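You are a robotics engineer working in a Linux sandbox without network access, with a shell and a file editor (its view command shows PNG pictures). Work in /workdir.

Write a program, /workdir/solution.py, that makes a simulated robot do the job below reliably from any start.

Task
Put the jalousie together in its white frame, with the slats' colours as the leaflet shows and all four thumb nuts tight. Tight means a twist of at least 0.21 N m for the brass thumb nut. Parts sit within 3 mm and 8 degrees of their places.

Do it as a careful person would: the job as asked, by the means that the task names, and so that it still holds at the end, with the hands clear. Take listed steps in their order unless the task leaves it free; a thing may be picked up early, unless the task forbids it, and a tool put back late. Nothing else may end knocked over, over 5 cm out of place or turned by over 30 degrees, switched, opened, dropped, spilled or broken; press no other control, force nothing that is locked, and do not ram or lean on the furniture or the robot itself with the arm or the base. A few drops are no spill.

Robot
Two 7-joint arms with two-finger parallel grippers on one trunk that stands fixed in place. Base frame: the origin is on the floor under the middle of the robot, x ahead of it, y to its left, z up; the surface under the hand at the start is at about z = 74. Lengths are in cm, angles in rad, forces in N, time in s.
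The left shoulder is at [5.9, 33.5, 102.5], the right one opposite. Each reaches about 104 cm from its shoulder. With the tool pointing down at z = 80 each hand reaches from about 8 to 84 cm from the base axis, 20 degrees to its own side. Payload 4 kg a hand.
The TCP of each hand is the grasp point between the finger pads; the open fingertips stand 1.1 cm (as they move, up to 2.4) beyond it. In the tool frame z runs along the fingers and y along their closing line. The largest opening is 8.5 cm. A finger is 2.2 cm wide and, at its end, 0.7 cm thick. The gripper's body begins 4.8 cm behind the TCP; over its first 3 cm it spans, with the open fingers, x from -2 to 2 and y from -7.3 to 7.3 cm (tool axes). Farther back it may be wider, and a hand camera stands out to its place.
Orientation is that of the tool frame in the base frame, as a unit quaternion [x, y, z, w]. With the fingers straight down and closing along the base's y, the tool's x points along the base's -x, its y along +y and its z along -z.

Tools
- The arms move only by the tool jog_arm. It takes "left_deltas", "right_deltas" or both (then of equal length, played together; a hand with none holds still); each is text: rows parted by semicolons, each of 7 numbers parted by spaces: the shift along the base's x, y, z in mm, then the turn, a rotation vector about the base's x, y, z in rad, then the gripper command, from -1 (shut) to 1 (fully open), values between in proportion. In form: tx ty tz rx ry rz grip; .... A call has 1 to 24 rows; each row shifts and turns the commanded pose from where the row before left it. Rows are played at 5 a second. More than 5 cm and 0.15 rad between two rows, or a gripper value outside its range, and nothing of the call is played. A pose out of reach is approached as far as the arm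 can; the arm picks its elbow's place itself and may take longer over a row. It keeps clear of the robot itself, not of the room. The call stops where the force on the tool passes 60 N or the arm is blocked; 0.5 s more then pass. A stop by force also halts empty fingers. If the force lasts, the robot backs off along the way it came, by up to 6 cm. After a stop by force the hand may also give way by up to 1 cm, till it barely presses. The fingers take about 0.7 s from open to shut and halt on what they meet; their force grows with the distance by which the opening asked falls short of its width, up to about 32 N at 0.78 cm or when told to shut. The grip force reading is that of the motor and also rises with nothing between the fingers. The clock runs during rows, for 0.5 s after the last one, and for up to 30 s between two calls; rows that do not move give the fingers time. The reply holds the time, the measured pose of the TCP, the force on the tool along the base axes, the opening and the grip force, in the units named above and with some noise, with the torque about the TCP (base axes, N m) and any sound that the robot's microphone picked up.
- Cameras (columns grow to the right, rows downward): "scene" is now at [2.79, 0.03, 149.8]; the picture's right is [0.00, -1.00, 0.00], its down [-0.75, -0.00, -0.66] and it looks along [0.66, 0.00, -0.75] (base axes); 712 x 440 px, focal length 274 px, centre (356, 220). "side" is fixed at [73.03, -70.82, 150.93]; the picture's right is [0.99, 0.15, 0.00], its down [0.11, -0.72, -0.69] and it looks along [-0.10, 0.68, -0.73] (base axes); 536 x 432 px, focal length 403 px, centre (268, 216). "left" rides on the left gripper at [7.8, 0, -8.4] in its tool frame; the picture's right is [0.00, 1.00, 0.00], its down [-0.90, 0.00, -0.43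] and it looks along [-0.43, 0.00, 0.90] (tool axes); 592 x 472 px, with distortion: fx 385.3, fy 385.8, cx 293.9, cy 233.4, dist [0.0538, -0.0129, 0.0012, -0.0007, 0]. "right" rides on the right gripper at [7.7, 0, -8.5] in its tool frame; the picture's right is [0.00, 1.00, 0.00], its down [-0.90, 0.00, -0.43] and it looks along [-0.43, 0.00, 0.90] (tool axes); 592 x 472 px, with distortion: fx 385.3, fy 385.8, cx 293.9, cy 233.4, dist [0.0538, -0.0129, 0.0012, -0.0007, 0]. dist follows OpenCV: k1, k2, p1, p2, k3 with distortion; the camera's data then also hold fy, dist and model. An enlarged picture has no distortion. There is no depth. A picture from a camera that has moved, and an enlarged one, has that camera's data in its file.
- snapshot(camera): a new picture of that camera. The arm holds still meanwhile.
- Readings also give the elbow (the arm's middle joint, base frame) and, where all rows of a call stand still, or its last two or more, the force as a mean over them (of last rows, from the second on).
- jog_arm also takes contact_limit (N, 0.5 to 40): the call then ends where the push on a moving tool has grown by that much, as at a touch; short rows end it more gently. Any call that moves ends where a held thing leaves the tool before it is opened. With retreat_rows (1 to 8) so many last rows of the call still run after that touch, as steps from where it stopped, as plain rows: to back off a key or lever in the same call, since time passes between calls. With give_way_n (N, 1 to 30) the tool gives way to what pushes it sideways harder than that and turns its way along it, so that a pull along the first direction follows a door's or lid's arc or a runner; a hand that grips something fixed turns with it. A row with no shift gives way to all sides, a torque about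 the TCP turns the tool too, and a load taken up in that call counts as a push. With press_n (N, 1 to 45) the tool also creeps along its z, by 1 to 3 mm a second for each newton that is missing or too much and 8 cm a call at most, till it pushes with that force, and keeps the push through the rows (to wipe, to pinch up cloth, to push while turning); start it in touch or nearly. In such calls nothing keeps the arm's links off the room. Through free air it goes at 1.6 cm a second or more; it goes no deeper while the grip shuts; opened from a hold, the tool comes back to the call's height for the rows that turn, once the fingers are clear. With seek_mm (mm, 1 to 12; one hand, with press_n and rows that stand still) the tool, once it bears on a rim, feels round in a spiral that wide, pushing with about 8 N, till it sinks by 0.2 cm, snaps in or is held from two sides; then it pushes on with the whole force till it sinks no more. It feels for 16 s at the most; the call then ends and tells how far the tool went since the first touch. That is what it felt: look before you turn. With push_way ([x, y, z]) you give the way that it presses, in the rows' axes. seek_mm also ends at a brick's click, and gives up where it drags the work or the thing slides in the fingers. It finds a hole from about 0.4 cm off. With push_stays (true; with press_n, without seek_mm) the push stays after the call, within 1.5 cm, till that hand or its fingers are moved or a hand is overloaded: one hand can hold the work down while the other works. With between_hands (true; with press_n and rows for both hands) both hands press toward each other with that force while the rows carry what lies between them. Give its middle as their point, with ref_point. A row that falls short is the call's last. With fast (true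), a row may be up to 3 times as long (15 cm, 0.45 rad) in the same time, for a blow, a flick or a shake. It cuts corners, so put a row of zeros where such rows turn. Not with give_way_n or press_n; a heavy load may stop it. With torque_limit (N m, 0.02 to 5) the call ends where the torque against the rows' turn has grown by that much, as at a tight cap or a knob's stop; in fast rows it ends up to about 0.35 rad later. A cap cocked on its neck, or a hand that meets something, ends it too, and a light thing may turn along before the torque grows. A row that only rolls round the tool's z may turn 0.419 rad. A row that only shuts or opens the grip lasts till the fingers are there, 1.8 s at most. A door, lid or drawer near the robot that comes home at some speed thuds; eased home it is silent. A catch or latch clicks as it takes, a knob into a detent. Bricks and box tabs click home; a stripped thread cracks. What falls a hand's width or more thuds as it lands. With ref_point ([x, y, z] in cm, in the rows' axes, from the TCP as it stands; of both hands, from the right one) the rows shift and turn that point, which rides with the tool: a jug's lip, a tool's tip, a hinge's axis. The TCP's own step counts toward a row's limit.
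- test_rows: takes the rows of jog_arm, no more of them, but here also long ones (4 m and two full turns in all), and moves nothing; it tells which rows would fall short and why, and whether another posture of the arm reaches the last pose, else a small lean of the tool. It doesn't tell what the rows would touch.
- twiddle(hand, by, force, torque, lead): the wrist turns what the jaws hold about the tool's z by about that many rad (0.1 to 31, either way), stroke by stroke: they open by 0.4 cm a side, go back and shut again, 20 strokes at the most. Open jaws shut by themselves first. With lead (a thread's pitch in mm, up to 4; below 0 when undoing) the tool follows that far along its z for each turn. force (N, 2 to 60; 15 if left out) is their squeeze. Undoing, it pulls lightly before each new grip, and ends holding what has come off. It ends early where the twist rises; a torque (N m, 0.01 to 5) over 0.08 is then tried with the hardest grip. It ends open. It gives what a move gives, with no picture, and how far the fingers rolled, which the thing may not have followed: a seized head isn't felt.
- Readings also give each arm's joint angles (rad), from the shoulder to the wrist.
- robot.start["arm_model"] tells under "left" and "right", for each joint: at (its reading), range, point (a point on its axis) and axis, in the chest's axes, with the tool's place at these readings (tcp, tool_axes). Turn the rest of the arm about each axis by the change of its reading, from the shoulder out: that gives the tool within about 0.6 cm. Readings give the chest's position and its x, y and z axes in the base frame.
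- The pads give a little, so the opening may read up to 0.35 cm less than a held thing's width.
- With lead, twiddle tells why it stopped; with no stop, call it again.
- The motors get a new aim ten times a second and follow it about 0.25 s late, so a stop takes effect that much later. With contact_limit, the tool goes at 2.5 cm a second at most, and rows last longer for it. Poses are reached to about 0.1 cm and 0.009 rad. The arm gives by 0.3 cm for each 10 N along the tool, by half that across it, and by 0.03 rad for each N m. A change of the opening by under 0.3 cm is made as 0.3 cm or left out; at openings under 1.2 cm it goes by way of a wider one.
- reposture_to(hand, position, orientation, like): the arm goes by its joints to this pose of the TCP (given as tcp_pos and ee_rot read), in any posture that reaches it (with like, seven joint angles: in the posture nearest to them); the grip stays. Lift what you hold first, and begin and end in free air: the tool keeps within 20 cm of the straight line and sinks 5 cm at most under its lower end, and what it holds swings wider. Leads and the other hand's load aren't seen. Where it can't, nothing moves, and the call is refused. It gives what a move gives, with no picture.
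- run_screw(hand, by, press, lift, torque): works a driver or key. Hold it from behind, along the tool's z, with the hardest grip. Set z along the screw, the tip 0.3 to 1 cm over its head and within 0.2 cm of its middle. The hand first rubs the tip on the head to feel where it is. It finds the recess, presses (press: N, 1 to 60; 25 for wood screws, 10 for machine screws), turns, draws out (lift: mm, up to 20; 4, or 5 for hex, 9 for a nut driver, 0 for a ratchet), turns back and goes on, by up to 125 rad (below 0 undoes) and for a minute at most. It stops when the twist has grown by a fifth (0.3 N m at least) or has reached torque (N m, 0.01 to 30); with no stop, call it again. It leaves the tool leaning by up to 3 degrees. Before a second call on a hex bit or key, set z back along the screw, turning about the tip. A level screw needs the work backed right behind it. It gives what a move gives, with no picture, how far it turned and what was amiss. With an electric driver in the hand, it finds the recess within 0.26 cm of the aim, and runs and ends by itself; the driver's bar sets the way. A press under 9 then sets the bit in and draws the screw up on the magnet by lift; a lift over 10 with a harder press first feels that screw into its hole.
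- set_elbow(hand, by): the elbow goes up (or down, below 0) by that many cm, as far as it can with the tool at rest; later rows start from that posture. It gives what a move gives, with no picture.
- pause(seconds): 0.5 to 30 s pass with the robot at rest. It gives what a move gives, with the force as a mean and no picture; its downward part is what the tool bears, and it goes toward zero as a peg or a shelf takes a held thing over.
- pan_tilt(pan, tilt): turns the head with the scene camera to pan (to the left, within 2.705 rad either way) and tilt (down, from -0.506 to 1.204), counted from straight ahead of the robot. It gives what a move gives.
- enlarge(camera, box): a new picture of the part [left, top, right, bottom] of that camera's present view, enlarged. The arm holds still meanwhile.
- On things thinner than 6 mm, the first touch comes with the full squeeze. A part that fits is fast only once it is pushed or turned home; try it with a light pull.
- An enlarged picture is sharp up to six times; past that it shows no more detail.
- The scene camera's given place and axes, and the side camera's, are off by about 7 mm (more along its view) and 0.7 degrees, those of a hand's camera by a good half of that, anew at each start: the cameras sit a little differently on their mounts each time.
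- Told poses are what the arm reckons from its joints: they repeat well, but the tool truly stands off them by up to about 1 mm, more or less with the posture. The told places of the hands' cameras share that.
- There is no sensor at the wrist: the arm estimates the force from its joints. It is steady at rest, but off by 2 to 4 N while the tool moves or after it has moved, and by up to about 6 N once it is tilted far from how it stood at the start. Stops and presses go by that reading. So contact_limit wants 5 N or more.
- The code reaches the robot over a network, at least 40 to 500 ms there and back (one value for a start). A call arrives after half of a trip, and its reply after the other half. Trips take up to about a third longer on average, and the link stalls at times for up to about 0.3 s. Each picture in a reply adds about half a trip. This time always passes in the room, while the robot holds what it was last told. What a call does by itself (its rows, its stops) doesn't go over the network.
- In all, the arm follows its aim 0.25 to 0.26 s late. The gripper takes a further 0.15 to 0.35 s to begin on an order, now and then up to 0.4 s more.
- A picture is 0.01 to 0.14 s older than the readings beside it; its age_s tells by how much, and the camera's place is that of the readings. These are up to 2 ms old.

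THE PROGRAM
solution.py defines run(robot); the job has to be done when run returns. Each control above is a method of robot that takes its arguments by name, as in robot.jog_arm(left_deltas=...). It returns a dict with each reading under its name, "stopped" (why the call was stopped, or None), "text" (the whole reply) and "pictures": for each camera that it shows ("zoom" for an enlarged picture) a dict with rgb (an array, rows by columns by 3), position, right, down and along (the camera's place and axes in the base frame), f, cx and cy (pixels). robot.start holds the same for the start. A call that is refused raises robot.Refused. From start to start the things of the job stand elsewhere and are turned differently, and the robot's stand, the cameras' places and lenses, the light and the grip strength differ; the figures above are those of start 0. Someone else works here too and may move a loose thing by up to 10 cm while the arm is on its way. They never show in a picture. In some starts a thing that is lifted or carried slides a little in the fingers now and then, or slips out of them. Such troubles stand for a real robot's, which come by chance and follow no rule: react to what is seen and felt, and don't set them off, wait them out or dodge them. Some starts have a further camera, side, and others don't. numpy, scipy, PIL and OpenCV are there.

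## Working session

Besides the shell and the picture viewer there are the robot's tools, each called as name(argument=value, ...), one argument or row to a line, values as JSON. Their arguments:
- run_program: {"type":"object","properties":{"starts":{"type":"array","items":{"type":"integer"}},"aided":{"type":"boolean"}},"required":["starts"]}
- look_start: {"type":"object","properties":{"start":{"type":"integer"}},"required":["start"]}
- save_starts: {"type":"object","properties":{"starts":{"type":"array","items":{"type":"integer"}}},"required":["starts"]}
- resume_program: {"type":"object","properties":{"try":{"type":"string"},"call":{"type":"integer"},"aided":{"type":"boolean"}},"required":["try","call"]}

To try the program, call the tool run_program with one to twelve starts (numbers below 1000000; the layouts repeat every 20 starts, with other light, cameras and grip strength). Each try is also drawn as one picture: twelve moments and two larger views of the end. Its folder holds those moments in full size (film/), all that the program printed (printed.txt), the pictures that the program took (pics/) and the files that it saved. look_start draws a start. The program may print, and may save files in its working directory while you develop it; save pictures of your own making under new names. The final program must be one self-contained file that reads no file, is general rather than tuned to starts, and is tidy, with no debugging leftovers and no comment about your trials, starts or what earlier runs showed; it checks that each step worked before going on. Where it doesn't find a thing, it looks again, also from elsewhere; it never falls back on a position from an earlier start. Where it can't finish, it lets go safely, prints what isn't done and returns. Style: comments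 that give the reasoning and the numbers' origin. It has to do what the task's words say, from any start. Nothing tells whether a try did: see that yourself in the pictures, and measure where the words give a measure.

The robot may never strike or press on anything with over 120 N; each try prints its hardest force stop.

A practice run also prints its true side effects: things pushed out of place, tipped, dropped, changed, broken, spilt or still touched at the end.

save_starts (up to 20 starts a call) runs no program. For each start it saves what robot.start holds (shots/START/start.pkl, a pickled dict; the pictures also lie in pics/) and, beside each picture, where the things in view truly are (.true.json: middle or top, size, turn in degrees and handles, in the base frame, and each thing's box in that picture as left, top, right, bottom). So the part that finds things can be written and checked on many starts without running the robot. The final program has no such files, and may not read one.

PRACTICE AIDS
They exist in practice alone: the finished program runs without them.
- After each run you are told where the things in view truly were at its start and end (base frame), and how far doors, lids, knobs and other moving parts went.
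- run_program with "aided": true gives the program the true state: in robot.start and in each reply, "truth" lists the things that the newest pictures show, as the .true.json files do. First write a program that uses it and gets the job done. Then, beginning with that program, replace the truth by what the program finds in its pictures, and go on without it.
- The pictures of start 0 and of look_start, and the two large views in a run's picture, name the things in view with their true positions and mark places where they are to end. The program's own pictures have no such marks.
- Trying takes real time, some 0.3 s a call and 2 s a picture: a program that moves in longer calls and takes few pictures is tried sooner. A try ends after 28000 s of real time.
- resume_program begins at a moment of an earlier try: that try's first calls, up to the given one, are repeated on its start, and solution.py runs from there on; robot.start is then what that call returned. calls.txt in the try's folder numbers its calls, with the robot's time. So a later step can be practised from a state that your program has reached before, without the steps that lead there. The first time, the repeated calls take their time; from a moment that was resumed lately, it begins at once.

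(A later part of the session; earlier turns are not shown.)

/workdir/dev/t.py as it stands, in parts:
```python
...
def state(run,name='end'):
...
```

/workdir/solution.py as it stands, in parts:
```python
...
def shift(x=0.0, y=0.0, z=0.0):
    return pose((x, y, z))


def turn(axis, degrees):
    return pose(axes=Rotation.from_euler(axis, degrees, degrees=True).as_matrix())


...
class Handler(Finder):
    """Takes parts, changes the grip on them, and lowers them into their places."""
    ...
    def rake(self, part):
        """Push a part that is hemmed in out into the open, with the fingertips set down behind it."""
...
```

```bash
cd /workdir && cat src/f_job.py
```

```text
# --------------------------------------------------------------------------------- handling

SKEWS = (0, 14, -14)


def tool_for(arm, t):
    """The tool pose that puts the held part at t."""
    return t @ inverse(arm.grasp)


class Handler(Finder):
    """Takes parts, changes the grip on them, and lowers them into their places."""

    def captive(self, part, t):
        """Whether the part, at the pose t, stands in a slot or comb or on a stud."""
        points = apply(t, part.kind.shape.skin)
        return min(solid.distance(points).min() for solid in self.fixtures + FRAME.placed(self.frame)) < -0.3

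    def skews(self, part):
        """The angles by which the jaws may come askew. A captive part would jam."""
        return (0,) if self.captive(part, part.pose) else SKEWS

    def close_on(self, arm, part, plan):
        """Come in over the part, have a last look, and shut the jaws on it."""
        hold = plan.grip.tool @ plan.skew
        expected = part.pose = part.pose @ plan.flip
        arm.asked = plan.grip.opening
        self.travel(arm, expected @ hold @ back(HOVER))
        seeds = grid_of(expected, 0.9, 0.9, 0.3, (0, -6, 6))
        found = self.detect(part, [self.snap(arm.name)], seeds, 0.3, level=True, expected=expected)
        if found is None:
            part.lose()
            raise Trouble("the %s isn't where it was" % part.kind.name)
        part.pose = part.nearest_flip(found, expected)
        if apart(part.pose, expected)[0] > 0.6 or apart(part.pose, expected)[1] > 8:
            part.sure = False
            raise Trouble("the %s has moved" % part.kind.name)
        part.sure, part.blocked = False, part.blocked + 1
        target = part.pose @ hold @ back(-plan.grip.scrape)
        arm.move(target @ back(2))
        arm.settle(target @ back(2))
        if arm.feel(target, pace=0.35) > 0.25 + plan.grip.scrape:
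            raise Trouble("the fingers met something beside the %s" % part.kind.name)
        arm.jaws(0)
        if not -0.45 < arm.gap - plan.grip.width < 0.45:
            part.lose()
            raise Trouble("the jaws missed the %s" % part.kind.name)
        # The jaws centre the part and square it to their faces; the rest stays as it lay.
        grasp, tips = inverse(arm.pose) @ part.pose, shift(z=fingertip(arm.gap) - 0.5)
        across = grasp[:3, :3] @ plan.grip.tool[:3, 1]
        grasp = tips @ twist(np.r_[0, 0, 0, np.cross(across, (0, 1, 0))]) @ inverse(tips) @ grasp
        grasp[1, 3] = 0
        arm.held, arm.grasp, arm.width, part.pose = part, grasp, arm.gap, None

    def lift(self, arm):
        """Draw the held part up until it is free; out of a slot, in the plane of the jaws."""
        across, solids = arm.aim[:3, 1], self.solids()
        way = unit(UP - across * across[2]) if self.captive(arm.held, arm.aim @ arm.grasp) else UP
        for height in (1.2, 1.7, 2.2, 3, 4, 5, 6.5):
            above = moved(arm.aim, height * way)
            if self.room(apply(above @ arm.grasp, arm.held.kind.shape.skin), solids) > 0.9:
                break
        if arm.feel(above, limit=20, pace=0.5) > 0.5:
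            part = arm.let_go()
            arm.jaws(arm.width + 1.2)
            raise Trouble("the %s is stuck" % part.kind.name)

    def take(self, part, plan):
        self.park(self.other(plan.arm))
        self.close_on(plan.arm, part, plan)
        self.lift(plan.arm)
        part.blocked = 0

    def release(self, arm, more=1.2):
        part = arm.let_go()
        arm.jaws(arm.width + more)
        arm.move(arm.aim @ back(2), pace=0.7)
        arm.move(arm.aim @ back(HOVER - 3))
        return part

    def set_down(self, arm, rest):
        """Lower the held part until the table bears it, and let go."""
        self.travel(arm, moved(tool_for(arm, rest), 1.3 * UP))
        short = arm.feel(moved(tool_for(arm, rest), -0.15 * UP), limit=6)
        part = self.release(arm)
        # A slat stands as it was put; anything else may have been put down on a tilt, to fall flat.
        part.sure = part.kind is SLAT and abs(rest[2, 2]) > 0.999 and short < 0.5
        if part.sure:
            part.pose = pose((*part.pose[:2, 3], rest[2, 3]), rest[:3, :3])

    def rests(self, part, spots, tilts):
        """Goals on the spots (each with its price), with the part turned from upright by one of the tilts."""
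        goals = []
        for (price, spot), yaw, tilt in itertools.product(spots, range(0, 360, 30 if part.kind is NUT else 180), tilts):
            t = spot @ turn("z", yaw) @ tilt
            lowest = apply(t, part.kind.shape.corners)[:, 2].min()
            goals.append(Goal(price + angle(tilt[:3, 2], tilts[0][:3, 2]) / 9, [moved(t, (self.table - lowest) * UP)]))
        return goals

    def hand_over(self, slat, spots):
        """Take a lying slat by its edges and pass it to the other hand, which takes its faces."""
        rests = self.rests(slat, spots, SLAT_RESTS)
        for (_, spot), giver in itertools.product(spots, sorted(self.arms, key=lambda a: -a.side * slat.pose[1, 3])):
            # Both hands lean 45 degrees to their own sides, with the slat between them over the spot.
            station = pose((*spot[:2, 3], self.table + 6), self.frame[:3, :3]) @ shift(x=1) @ turn("x", 45 * giver.side)
            first = self.plan(slat, slat.pose, [Goal(0, [station @ flip]) for flip in BAR_FLIPS], EDGE_GRIPS,
                              [giver], skews=self.skews(slat))
            if first:
                hand = gripper(first.grip.opening).placed(first.goal.poses[0] @ first.grip.tool)
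                if self.plan(slat, station, rests, FACE_GRIPS, [self.other(giver)], hand):
                    break
        else:
            return None
        self.take(slat, first)
        self.travel(giver, tool_for(giver, first.goal.poses[0]))
        self.gauge(giver)
        slat.pose = giver.pose @ giver.grasp
        hand = gripper(first.grip.opening).placed(giver.pose)
        second = self.plan(slat, slat.pose, rests, FACE_GRIPS, [self.other(giver)], hand)
        if not second:
            raise Trouble("the other hand can't take the slat")
        self.close_on(second.arm, slat, second)
        giver.held, slat.blocked = None, 0
        giver.jaws(first.grip.opening)
        giver.move(giver.aim @ back(HOVER), pace=1.5)
        self.park(giver)
        return second

    def take_aside(self, part, spots):
        """Take the part so that it can be put down on a spot: upright, else nearer to that, else as it lies."""
        def take(tilts, grips=ALL_GRIPS[part.kind.name]):
            plan = self.plan(part, part.pose, self.rests(part, spots, tilts), grips, self.arms, skews=self.skews(part))
            if plan:
                self.take(part, plan)
            return plan

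        if part.kind is SLAT:
            plan = take(SLAT_RESTS, FACE_GRIPS) or self.hand_over(part, spots)
        elif part.kind is BATTEN:
            plan = take(BATTEN_RESTS)
        else:
            plan = take(NUT_RESTS) or (part.pose[2, 2] < -0.4 and take(NUT_SIDE_RESTS))
        return plan or take(tilt_of(part.pose) @ part.kind.flips)

    def fingertips_at(self, part, points, ways):
        """The arm and tool pose for shut fingertips at the first point that suits, free to go all the ways."""
        hands = [attitude(yaw, lean, roll) @ back(fingertip(0))
                 for yaw in (0, 45, -45, 90, -90) for lean in (15, 0, 30, 45) for roll in (0, 12, -12)]
        tools = np.array([[moved(t, point + way - apply(t, gripper(0).corners)[:, 2].min() * UP) for way in ways]
                          for point in points for t in hands])
        own = part.kind.shape.placed(part.pose)
        costs = np.array([index // len(hands) / 2 if self.room(apply(t, swept_hand(0, 0)), own) > 0.05 else np.inf
                          for index, t in enumerate(tools[:, 0])])
        found = {arm: self.cheapest(arm, tools, costs, Grip(None, 0, 0), self.solids(part), 30) for arm in self.arms}
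        arm = min(self.arms, key=lambda a: found[a][0])
        return None if found[arm][1] is None else (arm, tools[found[arm][1], 0])

    def slides(self, part):
        """Distances and ways by which the part can slide to where a grip fits; toward bare table first."""
        def merit(slide):
            return min(4, *self.bare_around([part.pose[:3, 3] + slide[0] * slide[1]])) - 0.1 * slide[0]

        solids, skin = self.solids(part), apply(part.pose, part.kind.shape.skin) + 0.2 * UP
        snug = min([0] + [solid.distance(skin).min() for solid in solids]) - 0.1
        # A bar goes straight only when it is pushed along or across.
        ways = [(upright(part.pose) @ turn("z", yaw))[:3, 0] for yaw in range(0, 360, 30 if part.kind is NUT else 90)]
        for distance, way in sorted(itertools.product((2, 4, 7, 10, 13), ways), key=merit, reverse=True):
            end, swept = moved(part.pose, distance * way), skin + np.outer(np.arange(distance + 2), way)[:, None]
            x, y, _ = apply(inverse(self.frame), end[:3, 3])
            # It stays 5 cm from the table's edge, and among the things that are modelled.
            if (x > -15.5 and abs(y) < 42 and self.before_leaflets(swept).min() > 0
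                    and min(solid.distance(swept).min() for solid in solids) > snug
                    and any(self.pick(arm, part, end, grip, SKEWS, solids)
                            for arm in self.arms for grip in ALL_GRIPS[part.kind.name])):
                yield distance, way

    def rake(self, part):
        """Push a part that is hemmed in out into the open, with the fingertips set down behind it."""
        middle, corners = part.pose[:3, 3], apply(part.pose, part.kind.shape.corners)
        for distance, way in self.slides(part):
            behind = middle + (((corners - middle) @ way).min() - 2) * way
            # The tips ride over a thin part unless they brush what it lies on.
            points = [np.r_[(behind + aside * np.cross(UP, way))[:2], z]
                      for z in (corners[:, 2].min() + 0.1, self.table + 0.1, middle[2] - 0.2)
                      for aside in (0, 0.6, -0.6, 1.2, -1.2)]
            touch = self.fingertips_at(part, points, np.outer(np.linspace(0, distance + 1, 8), way))
            if touch:
                arm, tool = touch
                self.park(self.other(arm))
                arm.jaws(0)
                self.travel(arm, tool @ back(HOVER))
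                arm.move(tool @ back(2.5))
                part.sure = False
                if arm.feel(tool @ back(-0.15), limit=6) < 0.5:
                    short = arm.feel(moved(arm.pose, (distance + 1) * way), limit=15, pace=0.4)
                    part.pose = moved(part.pose, max(0, distance - short) * way)
                arm.move(moved(arm.aim, -0.3 * way), moved(arm.aim @ back(HOVER), -0.3 * way), pace=1.0)
                return arm.jaws(WIDE / 2)

    def fetch(self, part, goals, grips, arms):
        """Get the part into a hand that can bring it to a goal, by way of the table if need be."""
        for _ in range(5):
            self.locate(part)
            if part.blocked >= 2:       # neither a new look nor the wait for its neighbours to go has helped
                part.blocked = 1
                self.rake(part)
                self.locate(part)
            plan = self.plan(part, part.pose, goals, grips, arms)
            if plan:
                self.take(part, plan)
                return plan
            halfway = (part.pose[:3, 3] + goals[0].poses[0][:3, 3]) / 2
            free = itertools.islice(self.spots(part, halfway), 10)
            onward = [(self.plan(part, t, goals, grips, arms), t) for t in free]
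            spots = sorted([(plan.cost + 0.2 * rank, t) for rank, (plan, t) in enumerate(onward) if plan],
                           key=lambda spot: spot[0])[:3]
            if not spots:
                raise Trouble("there is no free spot to change the grip on the " + part.kind.name)
            plan = self.take_aside(part, spots)
            if not plan:
                part.sure, part.blocked = False, part.blocked + 1
                raise Trouble("the %s lies where no grip fits" % part.kind.name)
            self.set_down(plan.arm, plan.goal.poses[0])
        raise Trouble("the %s doesn't come to lie right" % part.kind.name)

    def gauge(self, arm):
        """Measure the held part anew: it may have slid, though only along the jaws' faces.

        Returns the drift: the motion from where the frame is booked to where this arm now finds it.
        """
        part, guess = arm.held, arm.pose @ arm.grasp
        views = [self.snap(arm.name)]
        if part.kind is not NUT:    # the hand's camera sees one end of a bar only; the hand hides a nut from the head
            views.append(self.zoom(guess[:3, 3], part.kind.shape.corners.max() + 6))
        reckoned = views[0].pose
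        fit = self.fit(part, [self.register(view, part.kind.shape.placed(guess)) for view in views])
        drift = reckoned @ inverse(views[0].pose)
        tool = inverse(drift) @ arm.pose
        found = fit.in_jaws(tool, arm.grasp)
        if fit.quality(found)[0] < 0.5:
            raise Trouble("the %s can't be made out in the hand" % part.kind.name)
        arm.grasp = inverse(tool) @ found
        return drift

    def lower_in(self, arm, start, stages, offsets):
        """Feel the held part into its place, from the pose start just over it.

        stages: its further poses, each with how far short of it the part may stop. When it is caught,
        it is drawn back and tried again with the next of the offsets (in the frame's x and y).
        """
        def tool(t, offset=(0, 0)):
            return drift @ tool_for(arm, moved(t, self.frame[:3, :2] @ offset))

        drift, goal = np.eye(4), stages[-1][0]
        out = unit(start[:3, 3] - goal[:3, 3])
        self.travel(arm, tool(moved(start, 1.3 * out)))
        for offset in offsets:
            drift = self.gauge(arm)
            hand = apply(tool(goal), gripper(round(arm.width, 1)).skin)
            if arm.strain(tool(goal)) > 8 or self.room(hand, self.solids()) <= 0:
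                raise Trouble("the %s has slid too far in the fingers" % arm.held.kind.name)
            arm.settle(tool(start, offset))
            if all(arm.feel(tool(t, offset)) < short for t, short in stages):
                return
            arm.feel(tool(moved(start, 0.6 * out), offset), limit=15, pace=0.5)
        raise Trouble("the %s doesn't go in" % arm.held.kind.name)

    def check_seat(self, arm, part, seat):
        """Measure a bar that has been let go over its seat; tells by how much its worst corner is off."""
        views = [self.snap(arm.name), self.zoom(seat[:3, 3], part.kind.shape.corners.max() + 8)]
        part.pose = None
        views = [self.register(view, part.kind.shape.placed(seat)) for view in views]
        # In its guides a bar can only hang too high, at one end or both.
        hangs = [[seat @ shift(z=z) @ turn("y", a) for z in np.arange(0, 3.3, 0.15)] for a in np.arange(-14, 15)]
< truncated lines 277-293 >
...     hands = [attitude(yaw, lean, roll) @ back(fingertip(0))
                 for yaw in (0, 180) for lean in (15, 30, 45) for roll in (0, 12, -12, 24, -24, 35, -35)]
        tools = np.array([[seat @ shift(along, 0, top - apply(t, gripper(0).corners)[:, 2].min()) @ t] for t in hands])
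        best = self.cheapest(arm, tools, np.zeros(len(tools)), Grip(None, 0, 0), self.solids(part), 30)[1]
        if best is None:
            raise Trouble("the %s can't be pushed home" % part.kind.name)
        above = moved(tools[best, 0], (local[2, 3] + along * local[2, 0] + 1.5) * out)
        arm.jaws(0)
        self.travel(arm, above)
        short = arm.feel(moved(tools[best, 0], -0.2 * out), limit=10, pace=0.3)
        arm.move(above, above @ back(4))
        arm.jaws(WIDE / 2)
        return short - 0.2

    def put_aside(self, arm):
        """Put the held part on a free spot, upright if the grip allows it."""
        part = arm.held
        self.lift(arm)
        spots = list(enumerate(itertools.islice(self.spots(part, arm.pose[:3, 3]), 3)))
        tilts = np.array([np.eye(4), turn("x", 90), tilt_of(arm.pose @ arm.grasp)])[:, None] @ part.kind.flips
        goals = self.rests(part, spots, tilts.reshape(-1, 4, 4))
        if goals:
            poses, grip = np.array([goal.poses for goal in goals]), Grip(None, arm.width, arm.width + 1.2)
            costs = 10 * (1 - np.abs(poses[:, 0, 2, 2]))
            best = self.cheapest(arm, tool_for(arm, poses), costs, grip, self.solids(), 30)[1]
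            if best is not None:
                self.set_down(arm, poses[best, 0])

    def stand_down(self):
        """Put down whatever is held, and take both arms away."""
        for arm in self.arms:
            if arm.held:
                try:
                    self.put_aside(arm)
                except Trouble as why:
                    print("while putting a part aside:", why)
            if arm.held:        # no spot: lower it onto whatever is under it
                arm.feel(moved(arm.pose, (self.table + 2 - arm.pose[2, 3]) * UP), pace=0.3)
                self.release(arm)
            elif arm.asked < arm.gap - 0.1:
                arm.jaws(arm.gap + 1.2)
            if arm.pose[2, 3] < self.table + 12:
                arm.play(trace([arm.aim, arm.aim @ back(4)], 1.0))
            self.park(arm)


# ---------------------------------------------------------------------------------- the job

TIGHT = 0.21        # N m, as the task asks
NUT_WIDTH = 2.52    # the jaws' gap when they lie square on a nut
PITCH = 0.125       # the studs' thread
NUT_SEAT = 1.9      # a tight nut's middle over the frame: the batten and half of itself
NUT_START = 0.6     # a nut drops this far over a stud before the thread bites


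class Job(Handler):
    """The leaflet's steps. Each can be run again after a trouble, from wherever the parts then are."""

    def __init__(self, robot):
        super().__init__(robot)
        self.colours = None

    def get_ready(self):
        for arm in self.arms:
            arm.move(pose(arm.home[:3, 3], arm.aim[:3, :3]))
            arm.swing_to(arm.home)
        self.calibrate()
        self.map_table()
        self.colours = self.read_leaflet()
        for part in self.slats + self.battens:
            part.lose()
        self.find_stock(self.battens, ON_TRAY, TRAY)
        self.find_stock(self.slats, IN_RACK, RACK)

    def next_part(self, parts, place):
        """Go on with one that went astray, else take the nearest; one that is hemmed in waits."""
        return min((part for part in parts if not part.fitted), key=lambda part: (
            part.blocked, part.sure, 0 if part.pose is None else np.linalg.norm(part.pose[:3, 3] - place)))

    def fit_bar(self, part, seat, guides, put_in):
        """Bring a slat or batten to its seat, unless it already hangs in its guides (so many cm long); see it home."""
        def guided():
            corners = part.kind.shape.corners
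            off = apply(inverse(seat) @ part.nearest_flip(part.pose, seat), corners) - corners
            return np.abs(off[:, 1]).max() < 0.35 and abs(off[:, 0].mean()) < 0.35 and off[:, 2].max() < guides

        self.locate(part)
        if guided():
            arm = self.right
            self.look(arm, seat[:3, 3], 22)
        else:
            arm = put_in()
        felt = np.inf
        for _ in range(4):
            # The task allows 3 mm. Pictures and touch are each good to 1 mm, now and then to 2.
            seen = self.check_seat(arm, part, seat)
            if seen < 0.22 or (seen < 0.45 and felt < 0.2):
                part.fitted = True
                return
            if not guided():
                break
            felt = self.push_home(arm, part, seat)
        raise Trouble("the %s isn't home" % part.kind.name)

    def fit_slat(self, index):
        mouth = self.frame @ shift(y=SLOT_MOUTHS[index]) @ turn("x", SLOT_LEAN)
        slat = self.next_part([slat for slat in self.slats if slat.colour == self.colours[index]], mouth[:3, 3])

        def entered(depth, along=0.0, dip=0):
            return mouth @ shift(along, 0, -depth) @ turn("y", dip) @ shift(z=2)

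        def put_in():
            # The slots are 2.6 mm longer than a slat, less than the cameras can vouch for. So its far corner
            # dips in first, well short of the end, and is slid up to it: then the near corner is sure to clear.
            # 1.5 cm in, its weight takes it home. Only the right hand can lean the slots' way.
            arm = self.fetch(slat, [Goal(0, [entered(1.5)])], SLOT_GRIPS, [self.right]).arm
            stages = [(entered(0, -0.22, 4), 0.35), (entered(0, 0.15, 4), 0.5), (entered(1.5, 0.11), 0.2)]
            # The aim is a little to the right: from there the slanted push slides it in.
            self.lower_in(arm, entered(-1.1, -0.22, 4), stages, [(0, y) for y in (-0.03, -0.1, 0.04, -0.17, 0.11)])
            self.release(arm, 0.65)
            return arm

        self.fit_bar(slat, mouth @ shift(z=-2.39), 3.5, put_in)

    def fit_batten(self, side):
        seat = self.frame @ shift(side * STUD_X, 0, 0.5) @ turn("z", 90)
        self.spot_nuts()        # they may lie in the fingers' way
        batten = self.next_part(self.battens, seat[:3, 3])

        def put_in():
            # Where the far studs are out of an upright hand's reach, the batten comes rolled toward the robot.
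            # It then goes only 6 mm onto them, as its holes allow, and falls level when it is let go.
            depths = {0: 1.6, 4: 1.0, 8: 0.6, 11: 0.55}
            tips = self.frame @ shift(side * STUD_X, 0, STUD_TOP)
            goals = [Goal(roll / 3, [tips @ shift(z=0.3 - depth) @ turn("y", -roll) @ turn("z", yaw) @ shift(z=0.2)])
                     for roll, depth in depths.items() for yaw in (90, -90)]
            plan = self.fetch(batten, goals, BATTEN_GRIPS, self.arms)
            goal = plan.goal.poses[0]
            depth = tips[2, 3] + 0.5 - goal[2, 3]
            self.lower_in(plan.arm, moved(goal, (depth + 0.5) * UP), [(goal, depth - 0.38)],
                          [(0, 0), (0.1, 0), (-0.1, 0), (0, 0.1), (0, -0.1)])
            self.release(plan.arm)
            return plan.arm

        self.fit_bar(batten, seat, STUD_TOP - 0.5, put_in)

    def fit_nut(self, x, y):
        stud = self.frame @ shift(x * STUD_X, y * STUD_Y, STUD_TOP)
        self.spot_nuts()
        in_sight = [nut for nut in self.nuts if nut.pose is not None and not nut.fitted]
        nut = self.next_part(in_sight or self.nuts, stud[:3, 3])
        self.locate(nut)

        def strokes(t, yaws):
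            """The wrist turns 120 degrees at a time where it has the room, else 60."""
            return [Goal((120 - size) / 40, [t @ turn("z", yaw - share * size) for share in (0, 0.5, 1)])
                    for size in (120, 60) for yaw in yaws]

        local = inverse(stud) @ nut.pose
        if np.hypot(*local[:2, 3]) < 0.3 and local[2, 3] < 0.6 and local[2, 2] > 0.93:     # on the stud already
            nut.pose = upright(nut.pose)
            plan = self.plan(nut, nut.pose, strokes(nut.pose, range(0, 360, 60)), WRENCH_GRIPS, self.arms)
            if not plan:
                raise Trouble("no grip fits the nut on its stud")
            plan = plan._replace(flip=inverse(nut.pose) @ plan.goal.poses[0], skew=np.eye(4))
            self.park(self.other(plan.arm))
            self.close_on(plan.arm, nut, plan)
        else:
            plan = self.fetch(nut, strokes(stud @ shift(z=0.9 - NUT_START), range(0, 360, 15)), WRENCH_GRIPS, self.arms)
            around = [(0, 0), *rod(4, 0.13, (0, 0))[0] @ turn("z", 45)[:2, :2], *rod(4, 0.25, (0, 0))[0]]
            goal = plan.goal.poses[0]
            self.lower_in(plan.arm, goal @ shift(z=NUT_START + 0.5), [(goal @ shift(z=-0.1), 0.38)], around)
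        self.screw(plan.arm, round(apart(plan.goal.poses[0], plan.goal.poses[2])[1]))
        seat = self.frame @ shift(x * STUD_X, y * STUD_Y, NUT_SEAT)
        views = [self.snap(plan.arm.name)]
        self.park(plan.arm)
        views.append(self.zoom(seat[:3, 3] - 5 * y * self.frame[:3, 1], 15))
        nut.lose()
        views = [self.register(view, NUT.shape.placed(seat)) for view in views]
        heights = [[seat @ shift(z=z) @ turn("z", spin) for z in np.arange(-0.2, 1.3, 0.1)] for spin in range(0, 60, 4)]
        nut.pose = self.best_of(nut, views, np.array(heights), (0.05, 0.05, 0.2, 0.5, 0.5, 5))
        if nut.pose is None or nut.pose[2, 3] - seat[2, 3] > 0.28:
            raise Trouble("the nut isn't down on the batten")
        nut.fitted = nut.sure = True

    def screw(self, arm, stroke):
        """Run the gripped nut down its stud, stroke by stroke, and pull it tight.

        A nut that bears pries the jaws apart. Asked to shut 2 mm under its width, they yield at about
        0.3 N m, which spares the thread; at their full force they yield at about 0.55 N m.
        """
        nut = arm.let_go()
        axis, nut.sure = pose(nut.pose[:3, 3]), False
        # The stud has drawn the hand onto its axis. The push from above stays, for the thread to bite.
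        hold = inverse(axis) @ pose((*arm.pose[:2, 3], arm.aim[2, 3]), arm.aim[:3, :3])
        travel = max(0, axis[2, 3] - self.frame[2, 3] - NUT_SEAT)
        light, opening = NUT_WIDTH - 0.22, NUT_WIDTH + 1.2      # open, they are 4 mm clear of the corners
        turned, twists = 0, []

        def wind(by, squeeze):
            """Turn the nut on, following the thread down; at each stroke's end the hand takes a new grip."""
            nonlocal turned
            rows, end = [(arm.aim, squeeze)] * (squeeze != arm.asked), turned + by
            while turned < end:
                began = turned // stroke * stroke
                turned = min(end, turned + 8.58, began + stroke)        # a row may turn 8.59 degrees
                level = axis @ shift(z=-min(travel, turned / 360 * PITCH))
                rows.append((level @ turn("z", began - turned) @ hold, squeeze))
                if turned == began + stroke:
                    way_back = np.linspace(-stroke, 0, stroke // 60 * 7 + 1)
                    rows += [(level @ turn("z", a) @ hold, opening) for a in way_back]
                    rows.append((level @ hold, squeeze))
            if not arm.play(*zip(*rows), give=1.0):
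                raise Trouble("the wrist can't turn the nut")
            if not NUT_WIDTH - 0.15 < arm.gap < 3.0:
                raise Trouble("the nut has left its stud")

        def twist_felt():
            arm.play([arm.aim] * 3, give=1.0)
            lever = (arm.pose[:3, 3] - axis[:3, 3]) / 100
            return arm.reading("torque")[2] + np.cross(lever, arm.reading("ft_force"))[2]

        def pull_tight():
            for _ in range(12):         # on, till the jaws lie square on the nut again
                if arm.gap < NUT_WIDTH + 0.06:
                    break
                wind(6, light)
            least = WIDE
            for _ in range(12):
                wind(2.5, 0)
                least = min(least, arm.gap)
                if arm.gap > least + 0.06:
                    # The reading drifts, so the twist is what goes when the jaws open. One such
                    # measure is good to 0.12 N m.
                    gripped = twist_felt()
                    arm.jaws(opening)
                    twists.append(gripped - twist_felt())
                    return np.mean(twists[-3:]) > TIGHT + 0.12 / np.sqrt(len(twists[-3:]))
            return False

        while turned < (travel / PITCH + 3) * 360:
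            for _ in range(4):
                wind(80, light)     # not by whole sixths, after which pried jaws would have shut again unnoticed
                if arm.gap > NUT_WIDTH + 0.08 and pull_tight():
                    arm.aim = arm.pose
                    return arm.move(arm.aim @ back(2), arm.raised(arm.aim @ back(HOVER - 1), 0), pace=1.0)
            # Steps of 0.03 mm a row get lost, and the hand would ride up the nut: set it right once a turn.
            place = arm.aim
            arm.jaws(opening)
            arm.aim = arm.pose
            arm.play([place], give=1.0)
        raise Trouble("the nut turns without getting tight")

    def stages(self):
        """The leaflet's order of work. Within a stage the order is free."""
        ends, sides = ((1, "far"), (-1, "near")), ((1, "left"), (-1, "right"))
        return [[("finding the kit", self.get_ready)],
                [("slat %d" % (index + 1), functools.partial(self.fit_slat, index)) for index in range(8)],
                [("the %s batten" % end, functools.partial(self.fit_batten, x)) for x, end in ends],
                [("the %s %s nut" % (end, side), functools.partial(self.fit_nut, x, y))
                 for x, end in ends for y, side in sides]]

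    def attempt(self, name, action):
        """Do one step, with a fresh look after each trouble; tells whether it got done."""
        for _ in range(5):
            try:
                action()
                return True
            except Exception as why:        # a refusal or a fit without data must not leave a part in the hand
                print("%s: %s" % (name, why))
            try:
                if self.bare is not None:
                    self.stand_down()
                    self.map_table()
            except Exception as why:
                print("while making room:", why)
        return False


def run(robot):
    job = Job(robot)
    undone = []
    for stage in job.stages():
        # A step that fails gets another round after the others of its stage, whose parts may be in its way.
        for _ in range(0 if undone else 3):
            stage = [step for step in stage if not job.attempt(*step)]
        undone += [name for name, _ in stage]
    if job.bare is not None:
        job.attempt("taking the hands away", job.stand_down)
    print("Not done: " + ", ".join(undone) if undone else "The jalousie is together.")
```

```bash
cd /workdir && cat > dev/names.py <<'E'
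import ast, builtins, symtable, sys, re
src=open('solution.py').read()
top=symtable.symtable(src,'s','exec')
glob={s.get_name() for s in top.get_symbols() if s.is_assigned() or s.is_imported() or s.is_namespace()}
def walk(t):
    for s in t.get_symbols():
        if s.is_global() and s.is_referenced() and s.get_name() not in glob and not hasattr(builtins,s.get_name()):
            print('undefined',t.get_name(),s.get_name())
        if t.get_type()=='function' and s.is_local() and s.is_assigned() and not s.is_referenced() and not s.is_parameter() and not s.get_name().startswith('_'):
            if not any(s.get_name() in [x.get_name() for x in c.get_symbols()] for c in t.get_children()): print('unused local',t.get_name(),s.get_name())
    for c in t.get_children(): walk(c)
walk(top)
tree=ast.parse(src)
attrs={n.attr for n in ast.walk(tree) if isinstance(n,ast.Attribute) and isinstance(n.value,ast.Name) and n.value.id=='self' and isinstance(n.ctx,ast.Load)}
defs={n.name for n in ast.walk(tree) if isinstance(n,ast.FunctionDef)}|{n.attr for n in ast.walk(tree) if isinstance(n,ast.Attribute) and isinstance(n.ctx,ast.Store)}
print('self attrs undefined',attrs-defs)
for g in sorted(glob|{n.name for n in ast.walk(tree) if isinstance(n,ast.FunctionDef)}):
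    if len(re.findall(r'\b'+re.escape(g)+r'\b',src))<2: print('unused',g)
E
python dev/names.py
cat > dev/q12.py <<'E'
exec(open('/workdir/dev/t.py').read())
j=state('018_start21','s07')
part=p=[s for s in j.slats if not s.fitted and s.colour=='yellow'][0]
p.pose=shift(64.4,10.23,74.95)@turn('x',60)
class Done(Exception): pass
old=Handler.fingertips_at
def f(s,part,points,ways):
    r=old(s,part,points,ways); print(len(points),ways[-1],r and (r[0].name,r[1][:3,3]),time.time()-t0)
    if r: raise Done
Handler.fingertips_at=f
t0=time.time()
try: j.rake(p)
except Done: pass
print(time.time()-t0)
E
python dev/q12.py
```

```text
unused local __init__ one
unused local __init__ other
unused local __init__ sharp
unused local edge_maps power
unused local edge_maps disc
unused local edge_maps blur
unused local in_jaws slack
unused local in_jaws slides
unused local in_jaws swing
unused local raised inward
unused local pick tips
unused local routes line
unused local misses frame
unused local read_leaflet count
unused local laid_flat middle
unused local blobs count
unused local blobs ways
unused local blobs ground
unused local fingertips_at hands
unused local fingertips_at own
unused local fingertips_at costs
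unused local fingertips_at point
unused local fingertips_at t
unused local rake behind
unused local check_seat a
unused local push_home top
unused local fit_nut spin
unused local strokes yaw
unused local stages sides
self attrs undefined {'MAP_FROM', 'HOME', 'CELL'}
15 [-14.   0.   0.] ('left', array([72.38, 10.83, 77.23])) 2.0241308212280273
2.0248870849609375
```

run_program(
  starts=[101,104,109,114],
)

```text
start 101: the program ran to its end; ended at 1786 s after 903 calls; force stops 0; side effects: none; picture: runs/026_start101/film.png
truly, at the start (base frame, cm): jalousie slat middle [65.5, 32.6, 76.8], turned -90.0 degrees; jalousie slat middle [65.5, 21.8, 76.8], turned -90.0 degrees; jalousie slat middle [65.5, 29.9, 76.8], turned -90.0 degrees; jalousie slat middle [65.5, 19.1, 76.8], turned -90.0 degrees; jalousie slat middle [65.5, 27.2, 76.8], turned -90.0 degrees; jalousie slat middle [65.5, 16.4, 76.8], turned -90.0 degrees; jalousie slat middle [65.5, 24.5, 76.8], turned -90.0 degrees; jalousie slat middle [65.5, 13.7, 76.8], turned -90.0 degrees; cover batten middle [62.2, -27.0, 76.3], turned 0.0 degrees; cover batten middle [62.2, -32.8, 76.3], turned 0.0 degrees; brass thumb nut middle [48.3, -37.5, 74.9], turned -177.0 degrees; brass thumb nut middle [46.5, -46.4, 74.9], turned 152.0 degrees; brass thumb nut middle [60.0, -47.4, 74.9], turned 87.0 degrees; brass thumb nut middle [62.7, -40.2, 75.7], turned 25.0 degrees; jalousie frame middle [64.0, -5.5, 77.3], turned -90.0 degrees; peg cap middle [53.0, -52.7, 75.8], turned -90.0 degrees
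truly, at the end (base frame, cm): jalousie slat middle [64.0, 4.0, 76.3], turned 90.0 degrees; jalousie slat middle [63.9, 1.3, 76.3], turned 90.0 degrees; jalousie slat middle [63.9, -1.4, 76.3], turned 90.0 degrees; jalousie slat middle [63.9, -4.1, 76.3], turned 90.0 degrees; jalousie slat middle [63.8, -6.8, 76.3], turned 90.0 degrees; jalousie slat middle [63.8, -9.5, 76.3], turned -90.0 degrees; jalousie slat middle [63.8, -12.2, 76.3], turned 90.0 degrees; jalousie slat middle [63.9, -14.9, 76.3], turned -90.0 degrees; cover batten middle [71.4, -5.4, 78.8], turned 90.0 degrees; cover batten middle [56.6, -5.4, 78.8], turned 90.0 degrees; brass thumb nut middle [71.3, -17.9, 80.2], turned 154.0 degrees; brass thumb nut middle [56.6, 7.0, 80.2], turned -103.0 degrees; brass thumb nut middle [56.5, -17.8, 80.2], turned 178.0 degrees; brass thumb nut middle [71.4, 6.9, 80.2], turned 94.0 degrees; trigger stick middle [53.0, -67.3, 80.7], turned -90.0 degrees; lever rest middle [53.0, -62.2, 78.3], turned -90.0 degrees
The jalousie is together.

start 104: the program ran to its end; ended at 1835 s after 890 calls; force stops 0; side effects: none; picture: runs/026_start104/film.png
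truly, at the start (base frame, cm): jalousie slat middle [60.5, 32.7, 76.8], turned -90.0 degrees; jalousie slat middle [60.5, 21.9, 76.8], turned -90.0 degrees; jalousie slat middle [60.5, 30.0, 76.8], turned -90.0 degrees; jalousie slat middle [60.5, 19.2, 76.8], turned -90.0 degrees; jalousie slat middle [60.5, 27.2, 76.8], turned -90.0 degrees; jalousie slat middle [60.5, 16.4, 76.8], turned -90.0 degrees; jalousie slat middle [60.5, 24.6, 76.8], turned -90.0 degrees; jalousie slat middle [60.5, 13.8, 76.8], turned -90.0 degrees; cover batten middle [57.2, -27.0, 76.3], turned 0.0 degrees; cover batten middle [57.2, -32.8, 76.3], turned 0.0 degrees; brass thumb nut middle [50.3, -46.8, 74.9], turned 153.0 degrees; brass thumb nut middle [63.7, -45.9, 74.9], turned -44.0 degrees; brass thumb nut middle [45.7, -6.9, 74.9], turned 60.0 degrees; brass thumb nut middle [52.6, -41.0, 75.7], turned 122.0 degrees; jalousie frame middle [59.0, -5.5, 77.3], turned -90.0 degrees; sorbet maker leaflet middle [82.1, -26.7, 87.3], turned 90.0 degrees
truly, at the end (base frame, cm): jalousie slat middle [59.0, 3.8, 76.3], turned 90.0 degrees; jalousie slat middle [58.9, 1.1, 76.3], turned 90.0 degrees; jalousie slat middle [59.0, -1.6, 76.3], turned 90.0 degrees; jalousie slat middle [58.9, -4.3, 76.3], turned -90.0 degrees; jalousie slat middle [59.0, -7.0, 76.3], turned 90.0 degrees; jalousie slat middle [59.0, -9.7, 76.3], turned -90.0 degrees; jalousie slat middle [58.9, -12.4, 76.3], turned 90.0 degrees; jalousie slat middle [59.0, -15.1, 76.3], turned -90.0 degrees; cover batten middle [66.4, -5.5, 78.8], turned 90.0 degrees; cover batten middle [51.6, -5.6, 78.8], turned 90.0 degrees; brass thumb nut middle [51.5, 6.8, 80.2], turned -107.0 degrees; brass thumb nut middle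 [51.5, -18.0, 80.2], turned -63.0 degrees; brass thumb nut middle [66.3, 6.8, 80.2], turned 30.0 degrees; brass thumb nut middle [66.3, -18.0, 80.2], turned 91.0 degrees; trigger stick middle [48.0, -67.3, 80.7], turned -90.0 degrees; lever rest middle [48.0, -62.2, 78.3], turned -90.0 degrees
The jalousie is together.

start 109: the program ran to its end; ended at 2088 s after 1063 calls; force stops 0; side effects: none; picture: runs/026_start109/film.png
truly, at the start (base frame, cm): jalousie slat middle [70.5, 27.6, 76.8], turned -90.0 degrees; jalousie slat middle [70.5, 16.8, 76.8], turned -90.0 degrees; jalousie slat middle [70.5, 24.9, 76.8], turned -90.0 degrees; jalousie slat middle [70.5, 14.1, 76.8], turned -90.0 degrees; jalousie slat middle [70.5, 22.2, 76.8], turned -90.0 degrees; jalousie slat middle [70.5, 11.4, 76.8], turned -90.0 degrees; jalousie slat middle [70.5, 19.5, 76.8], turned -90.0 degrees; jalousie slat middle [70.5, 8.7, 76.8], turned -90.0 degrees; cover batten middle [67.2, -32.0, 76.3], turned 0.0 degrees; cover batten middle [67.2, -37.8, 76.3], turned 0.0 degrees; brass thumb nut middle [55.4, -50.4, 74.9], turned 31.0 degrees; brass thumb nut middle [78.3, -52.3, 74.9], turned -8.0 degrees; brass thumb nut middle [68.4, -51.8, 74.9], turned -131.0 degrees; brass thumb nut middle [62.1, -43.0, 75.7], turned -8.0 degrees; peg cap middle [58.0, -57.7, 75.8], turned -90.0 degrees; jalousie frame middle [69.0, -10.5, 77.3], turned -90.0 degrees
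truly, at the end (base frame, cm): jalousie slat middle [69.1, -1.1, 76.3], turned 90.0 degrees; jalousie slat middle [69.1, -9.2, 76.3], turned -90.0 degrees; jalousie slat middle [69.1, -6.5, 76.3], turned 90.0 degrees; jalousie slat middle [69.0, -14.6, 76.3], turned -90.0 degrees; jalousie slat middle [69.0, -11.9, 76.3], turned -90.0 degrees; jalousie slat middle [69.1, -3.8, 76.3], turned 90.0 degrees; jalousie slat middle [69.0, -17.3, 76.3], turned 90.0 degrees; jalousie slat middle [69.0, -20.0, 76.3], turned -90.0 degrees; cover batten middle [76.4, -10.6, 78.8], turned 90.0 degrees; cover batten middle [61.7, -10.5, 78.8], turned 90.0 degrees; brass thumb nut middle [61.7, 2.0, 80.2], turned -58.0 degrees; brass thumb nut middle [76.3, -22.9, 80.2], turned 18.0 degrees; brass thumb nut middle [61.5, -22.8, 80.2], turned -16.0 degrees; brass thumb nut middle [76.5, 1.9, 80.2], turned -26.0 degrees; trigger stick middle [58.0, -72.3, 80.7], turned -90.0 degrees; lever rest middle [58.0, -67.2, 78.3], turned -90.0 degrees
slat 3: a slat slipped out of the right hand
slat 3: the slat isn't where it was
slat 3: the jaws missed the slat
slat 4: a slat slipped out of the left hand
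the near left nut: a nut slipped out of the right hand
the near left nut: the wrist can't turn the nut
The jalousie is together.

start 114: the program ran to its end; ended at 10207 s after 4311 calls; force stops 0; side effects: none; picture: runs/026_start114/film.png
truly, at the start (base frame, cm): jalousie slat middle [60.5, 27.6, 76.8], turned -90.0 degrees; jalousie slat middle [60.5, 16.8, 76.8], turned -90.0 degrees; jalousie slat middle [60.5, 24.9, 76.8], turned -90.0 degrees; jalousie slat middle [60.5, 14.1, 76.8], turned -90.0 degrees; jalousie slat middle [60.5, 22.2, 76.8], turned -90.0 degrees; jalousie slat middle [60.5, 11.4, 76.8], turned -90.0 degrees; jalousie slat middle [60.5, 19.5, 76.8], turned -90.0 degrees; jalousie slat middle [60.5, 8.7, 76.8], turned -90.0 degrees; cover batten middle [57.2, -32.0, 76.3], turned 0.0 degrees; cover batten middle [57.2, -37.8, 76.3], turned 0.0 degrees; brass thumb nut middle [56.5, -50.0, 74.9], turned -133.0 degrees; brass thumb nut middle [48.0, -49.7, 75.2], turned -37.0 degrees; brass thumb nut middle [44.0, -27.5, 74.9], turned -93.0 degrees; brass thumb nut middle [51.4, -42.6, 75.7], turned 89.0 degrees; jalousie frame middle [59.0, -10.5, 77.3], turned -90.0 degrees; sorbet maker leaflet middle [82.1, -31.7, 87.3], turned 90.0 degrees
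truly, at the end (base frame, cm): jalousie slat middle [59.2, -1.1, 76.3], turned 90.0 degrees; jalousie slat middle [59.1, -3.8, 76.3], turned -90.0 degrees; jalousie slat middle [59.2, -6.5, 76.3], turned 90.0 degrees; jalousie slat middle [59.0, -9.2, 76.3], turned -90.0 degrees; jalousie slat middle [59.1, -11.9, 76.3], turned 90.0 degrees; jalousie slat middle [59.2, -14.6, 76.3], turned -90.0 degrees; jalousie slat middle [59.1, -17.3, 76.3], turned -90.0 degrees; jalousie slat middle [59.1, -20.0, 76.3], turned -90.0 degrees; cover batten middle [57.9, -32.1, 76.3], turned 15.0 degrees; cover batten middle [57.3, -38.3, 76.3], turned 5.0 degrees; brass thumb nut middle [56.5, -50.0, 74.9], turned -133.0 degrees; brass thumb nut middle [48.0, -49.7, 75.2], turned -37.0 degrees; brass thumb nut middle [44.0, -27.5, 74.9], turned -93.0 degrees; brass thumb nut middle [51.4, -42.6, 75.7], turned 89.0 degrees; trigger stick middle [48.0, -72.3, 80.7], turned -90.0 degrees; lever rest middle [48.0, -67.2, 78.3], turned -90.0 degrees
slat 6: a slat slipped out of the left hand
slat 6: a slat slipped out of the right hand
the far batten: a batten slipped out of the right hand
the far batten: a loose batten isn't to be found
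the far batten: a loose batten isn't to be found
the far batten: a loose batten isn't to be found
the far batten: a loose batten isn't to be found
the near batten: a loose batten isn't to be found
the near batten: a loose batten isn't to be found
the near batten: a loose batten isn't to be found
the near batten: a loose batten isn't to be found
the near batten: a loose batten isn't to be found
the far batten: a loose batten isn't to be found
the far batten: a loose batten isn't to be found
the far batten: a loose batten isn't to be found
the far batten: a loose batten isn't to be found
the far batten: a loose batten isn't to be found
the near batten: a loose batten isn't to be found
the near batten: a loose batten isn't to be found
the near batten: a loose batten isn't to be found
the near batten: a loose batten isn't to be found
the near batten: a loose batten isn't to be found
the far batten: a loose batten isn't to be found
the far batten: a loose batten isn't to be found
the far batten: a loose batten isn't to be found
the far batten: a loose batten isn't to be found
the far batten: a loose batten isn't to be found
the near batten: a loose batten isn't to be found
the near batten: a loose batten isn't to be found
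the near batten: a loose batten isn't to be found
the near batten: a loose batten isn't to be found
the near batten: a loose batten isn't to be found
Not done: the far batten, the near batten, the far left nut, the far right nut, the near left nut, the near right nut
```

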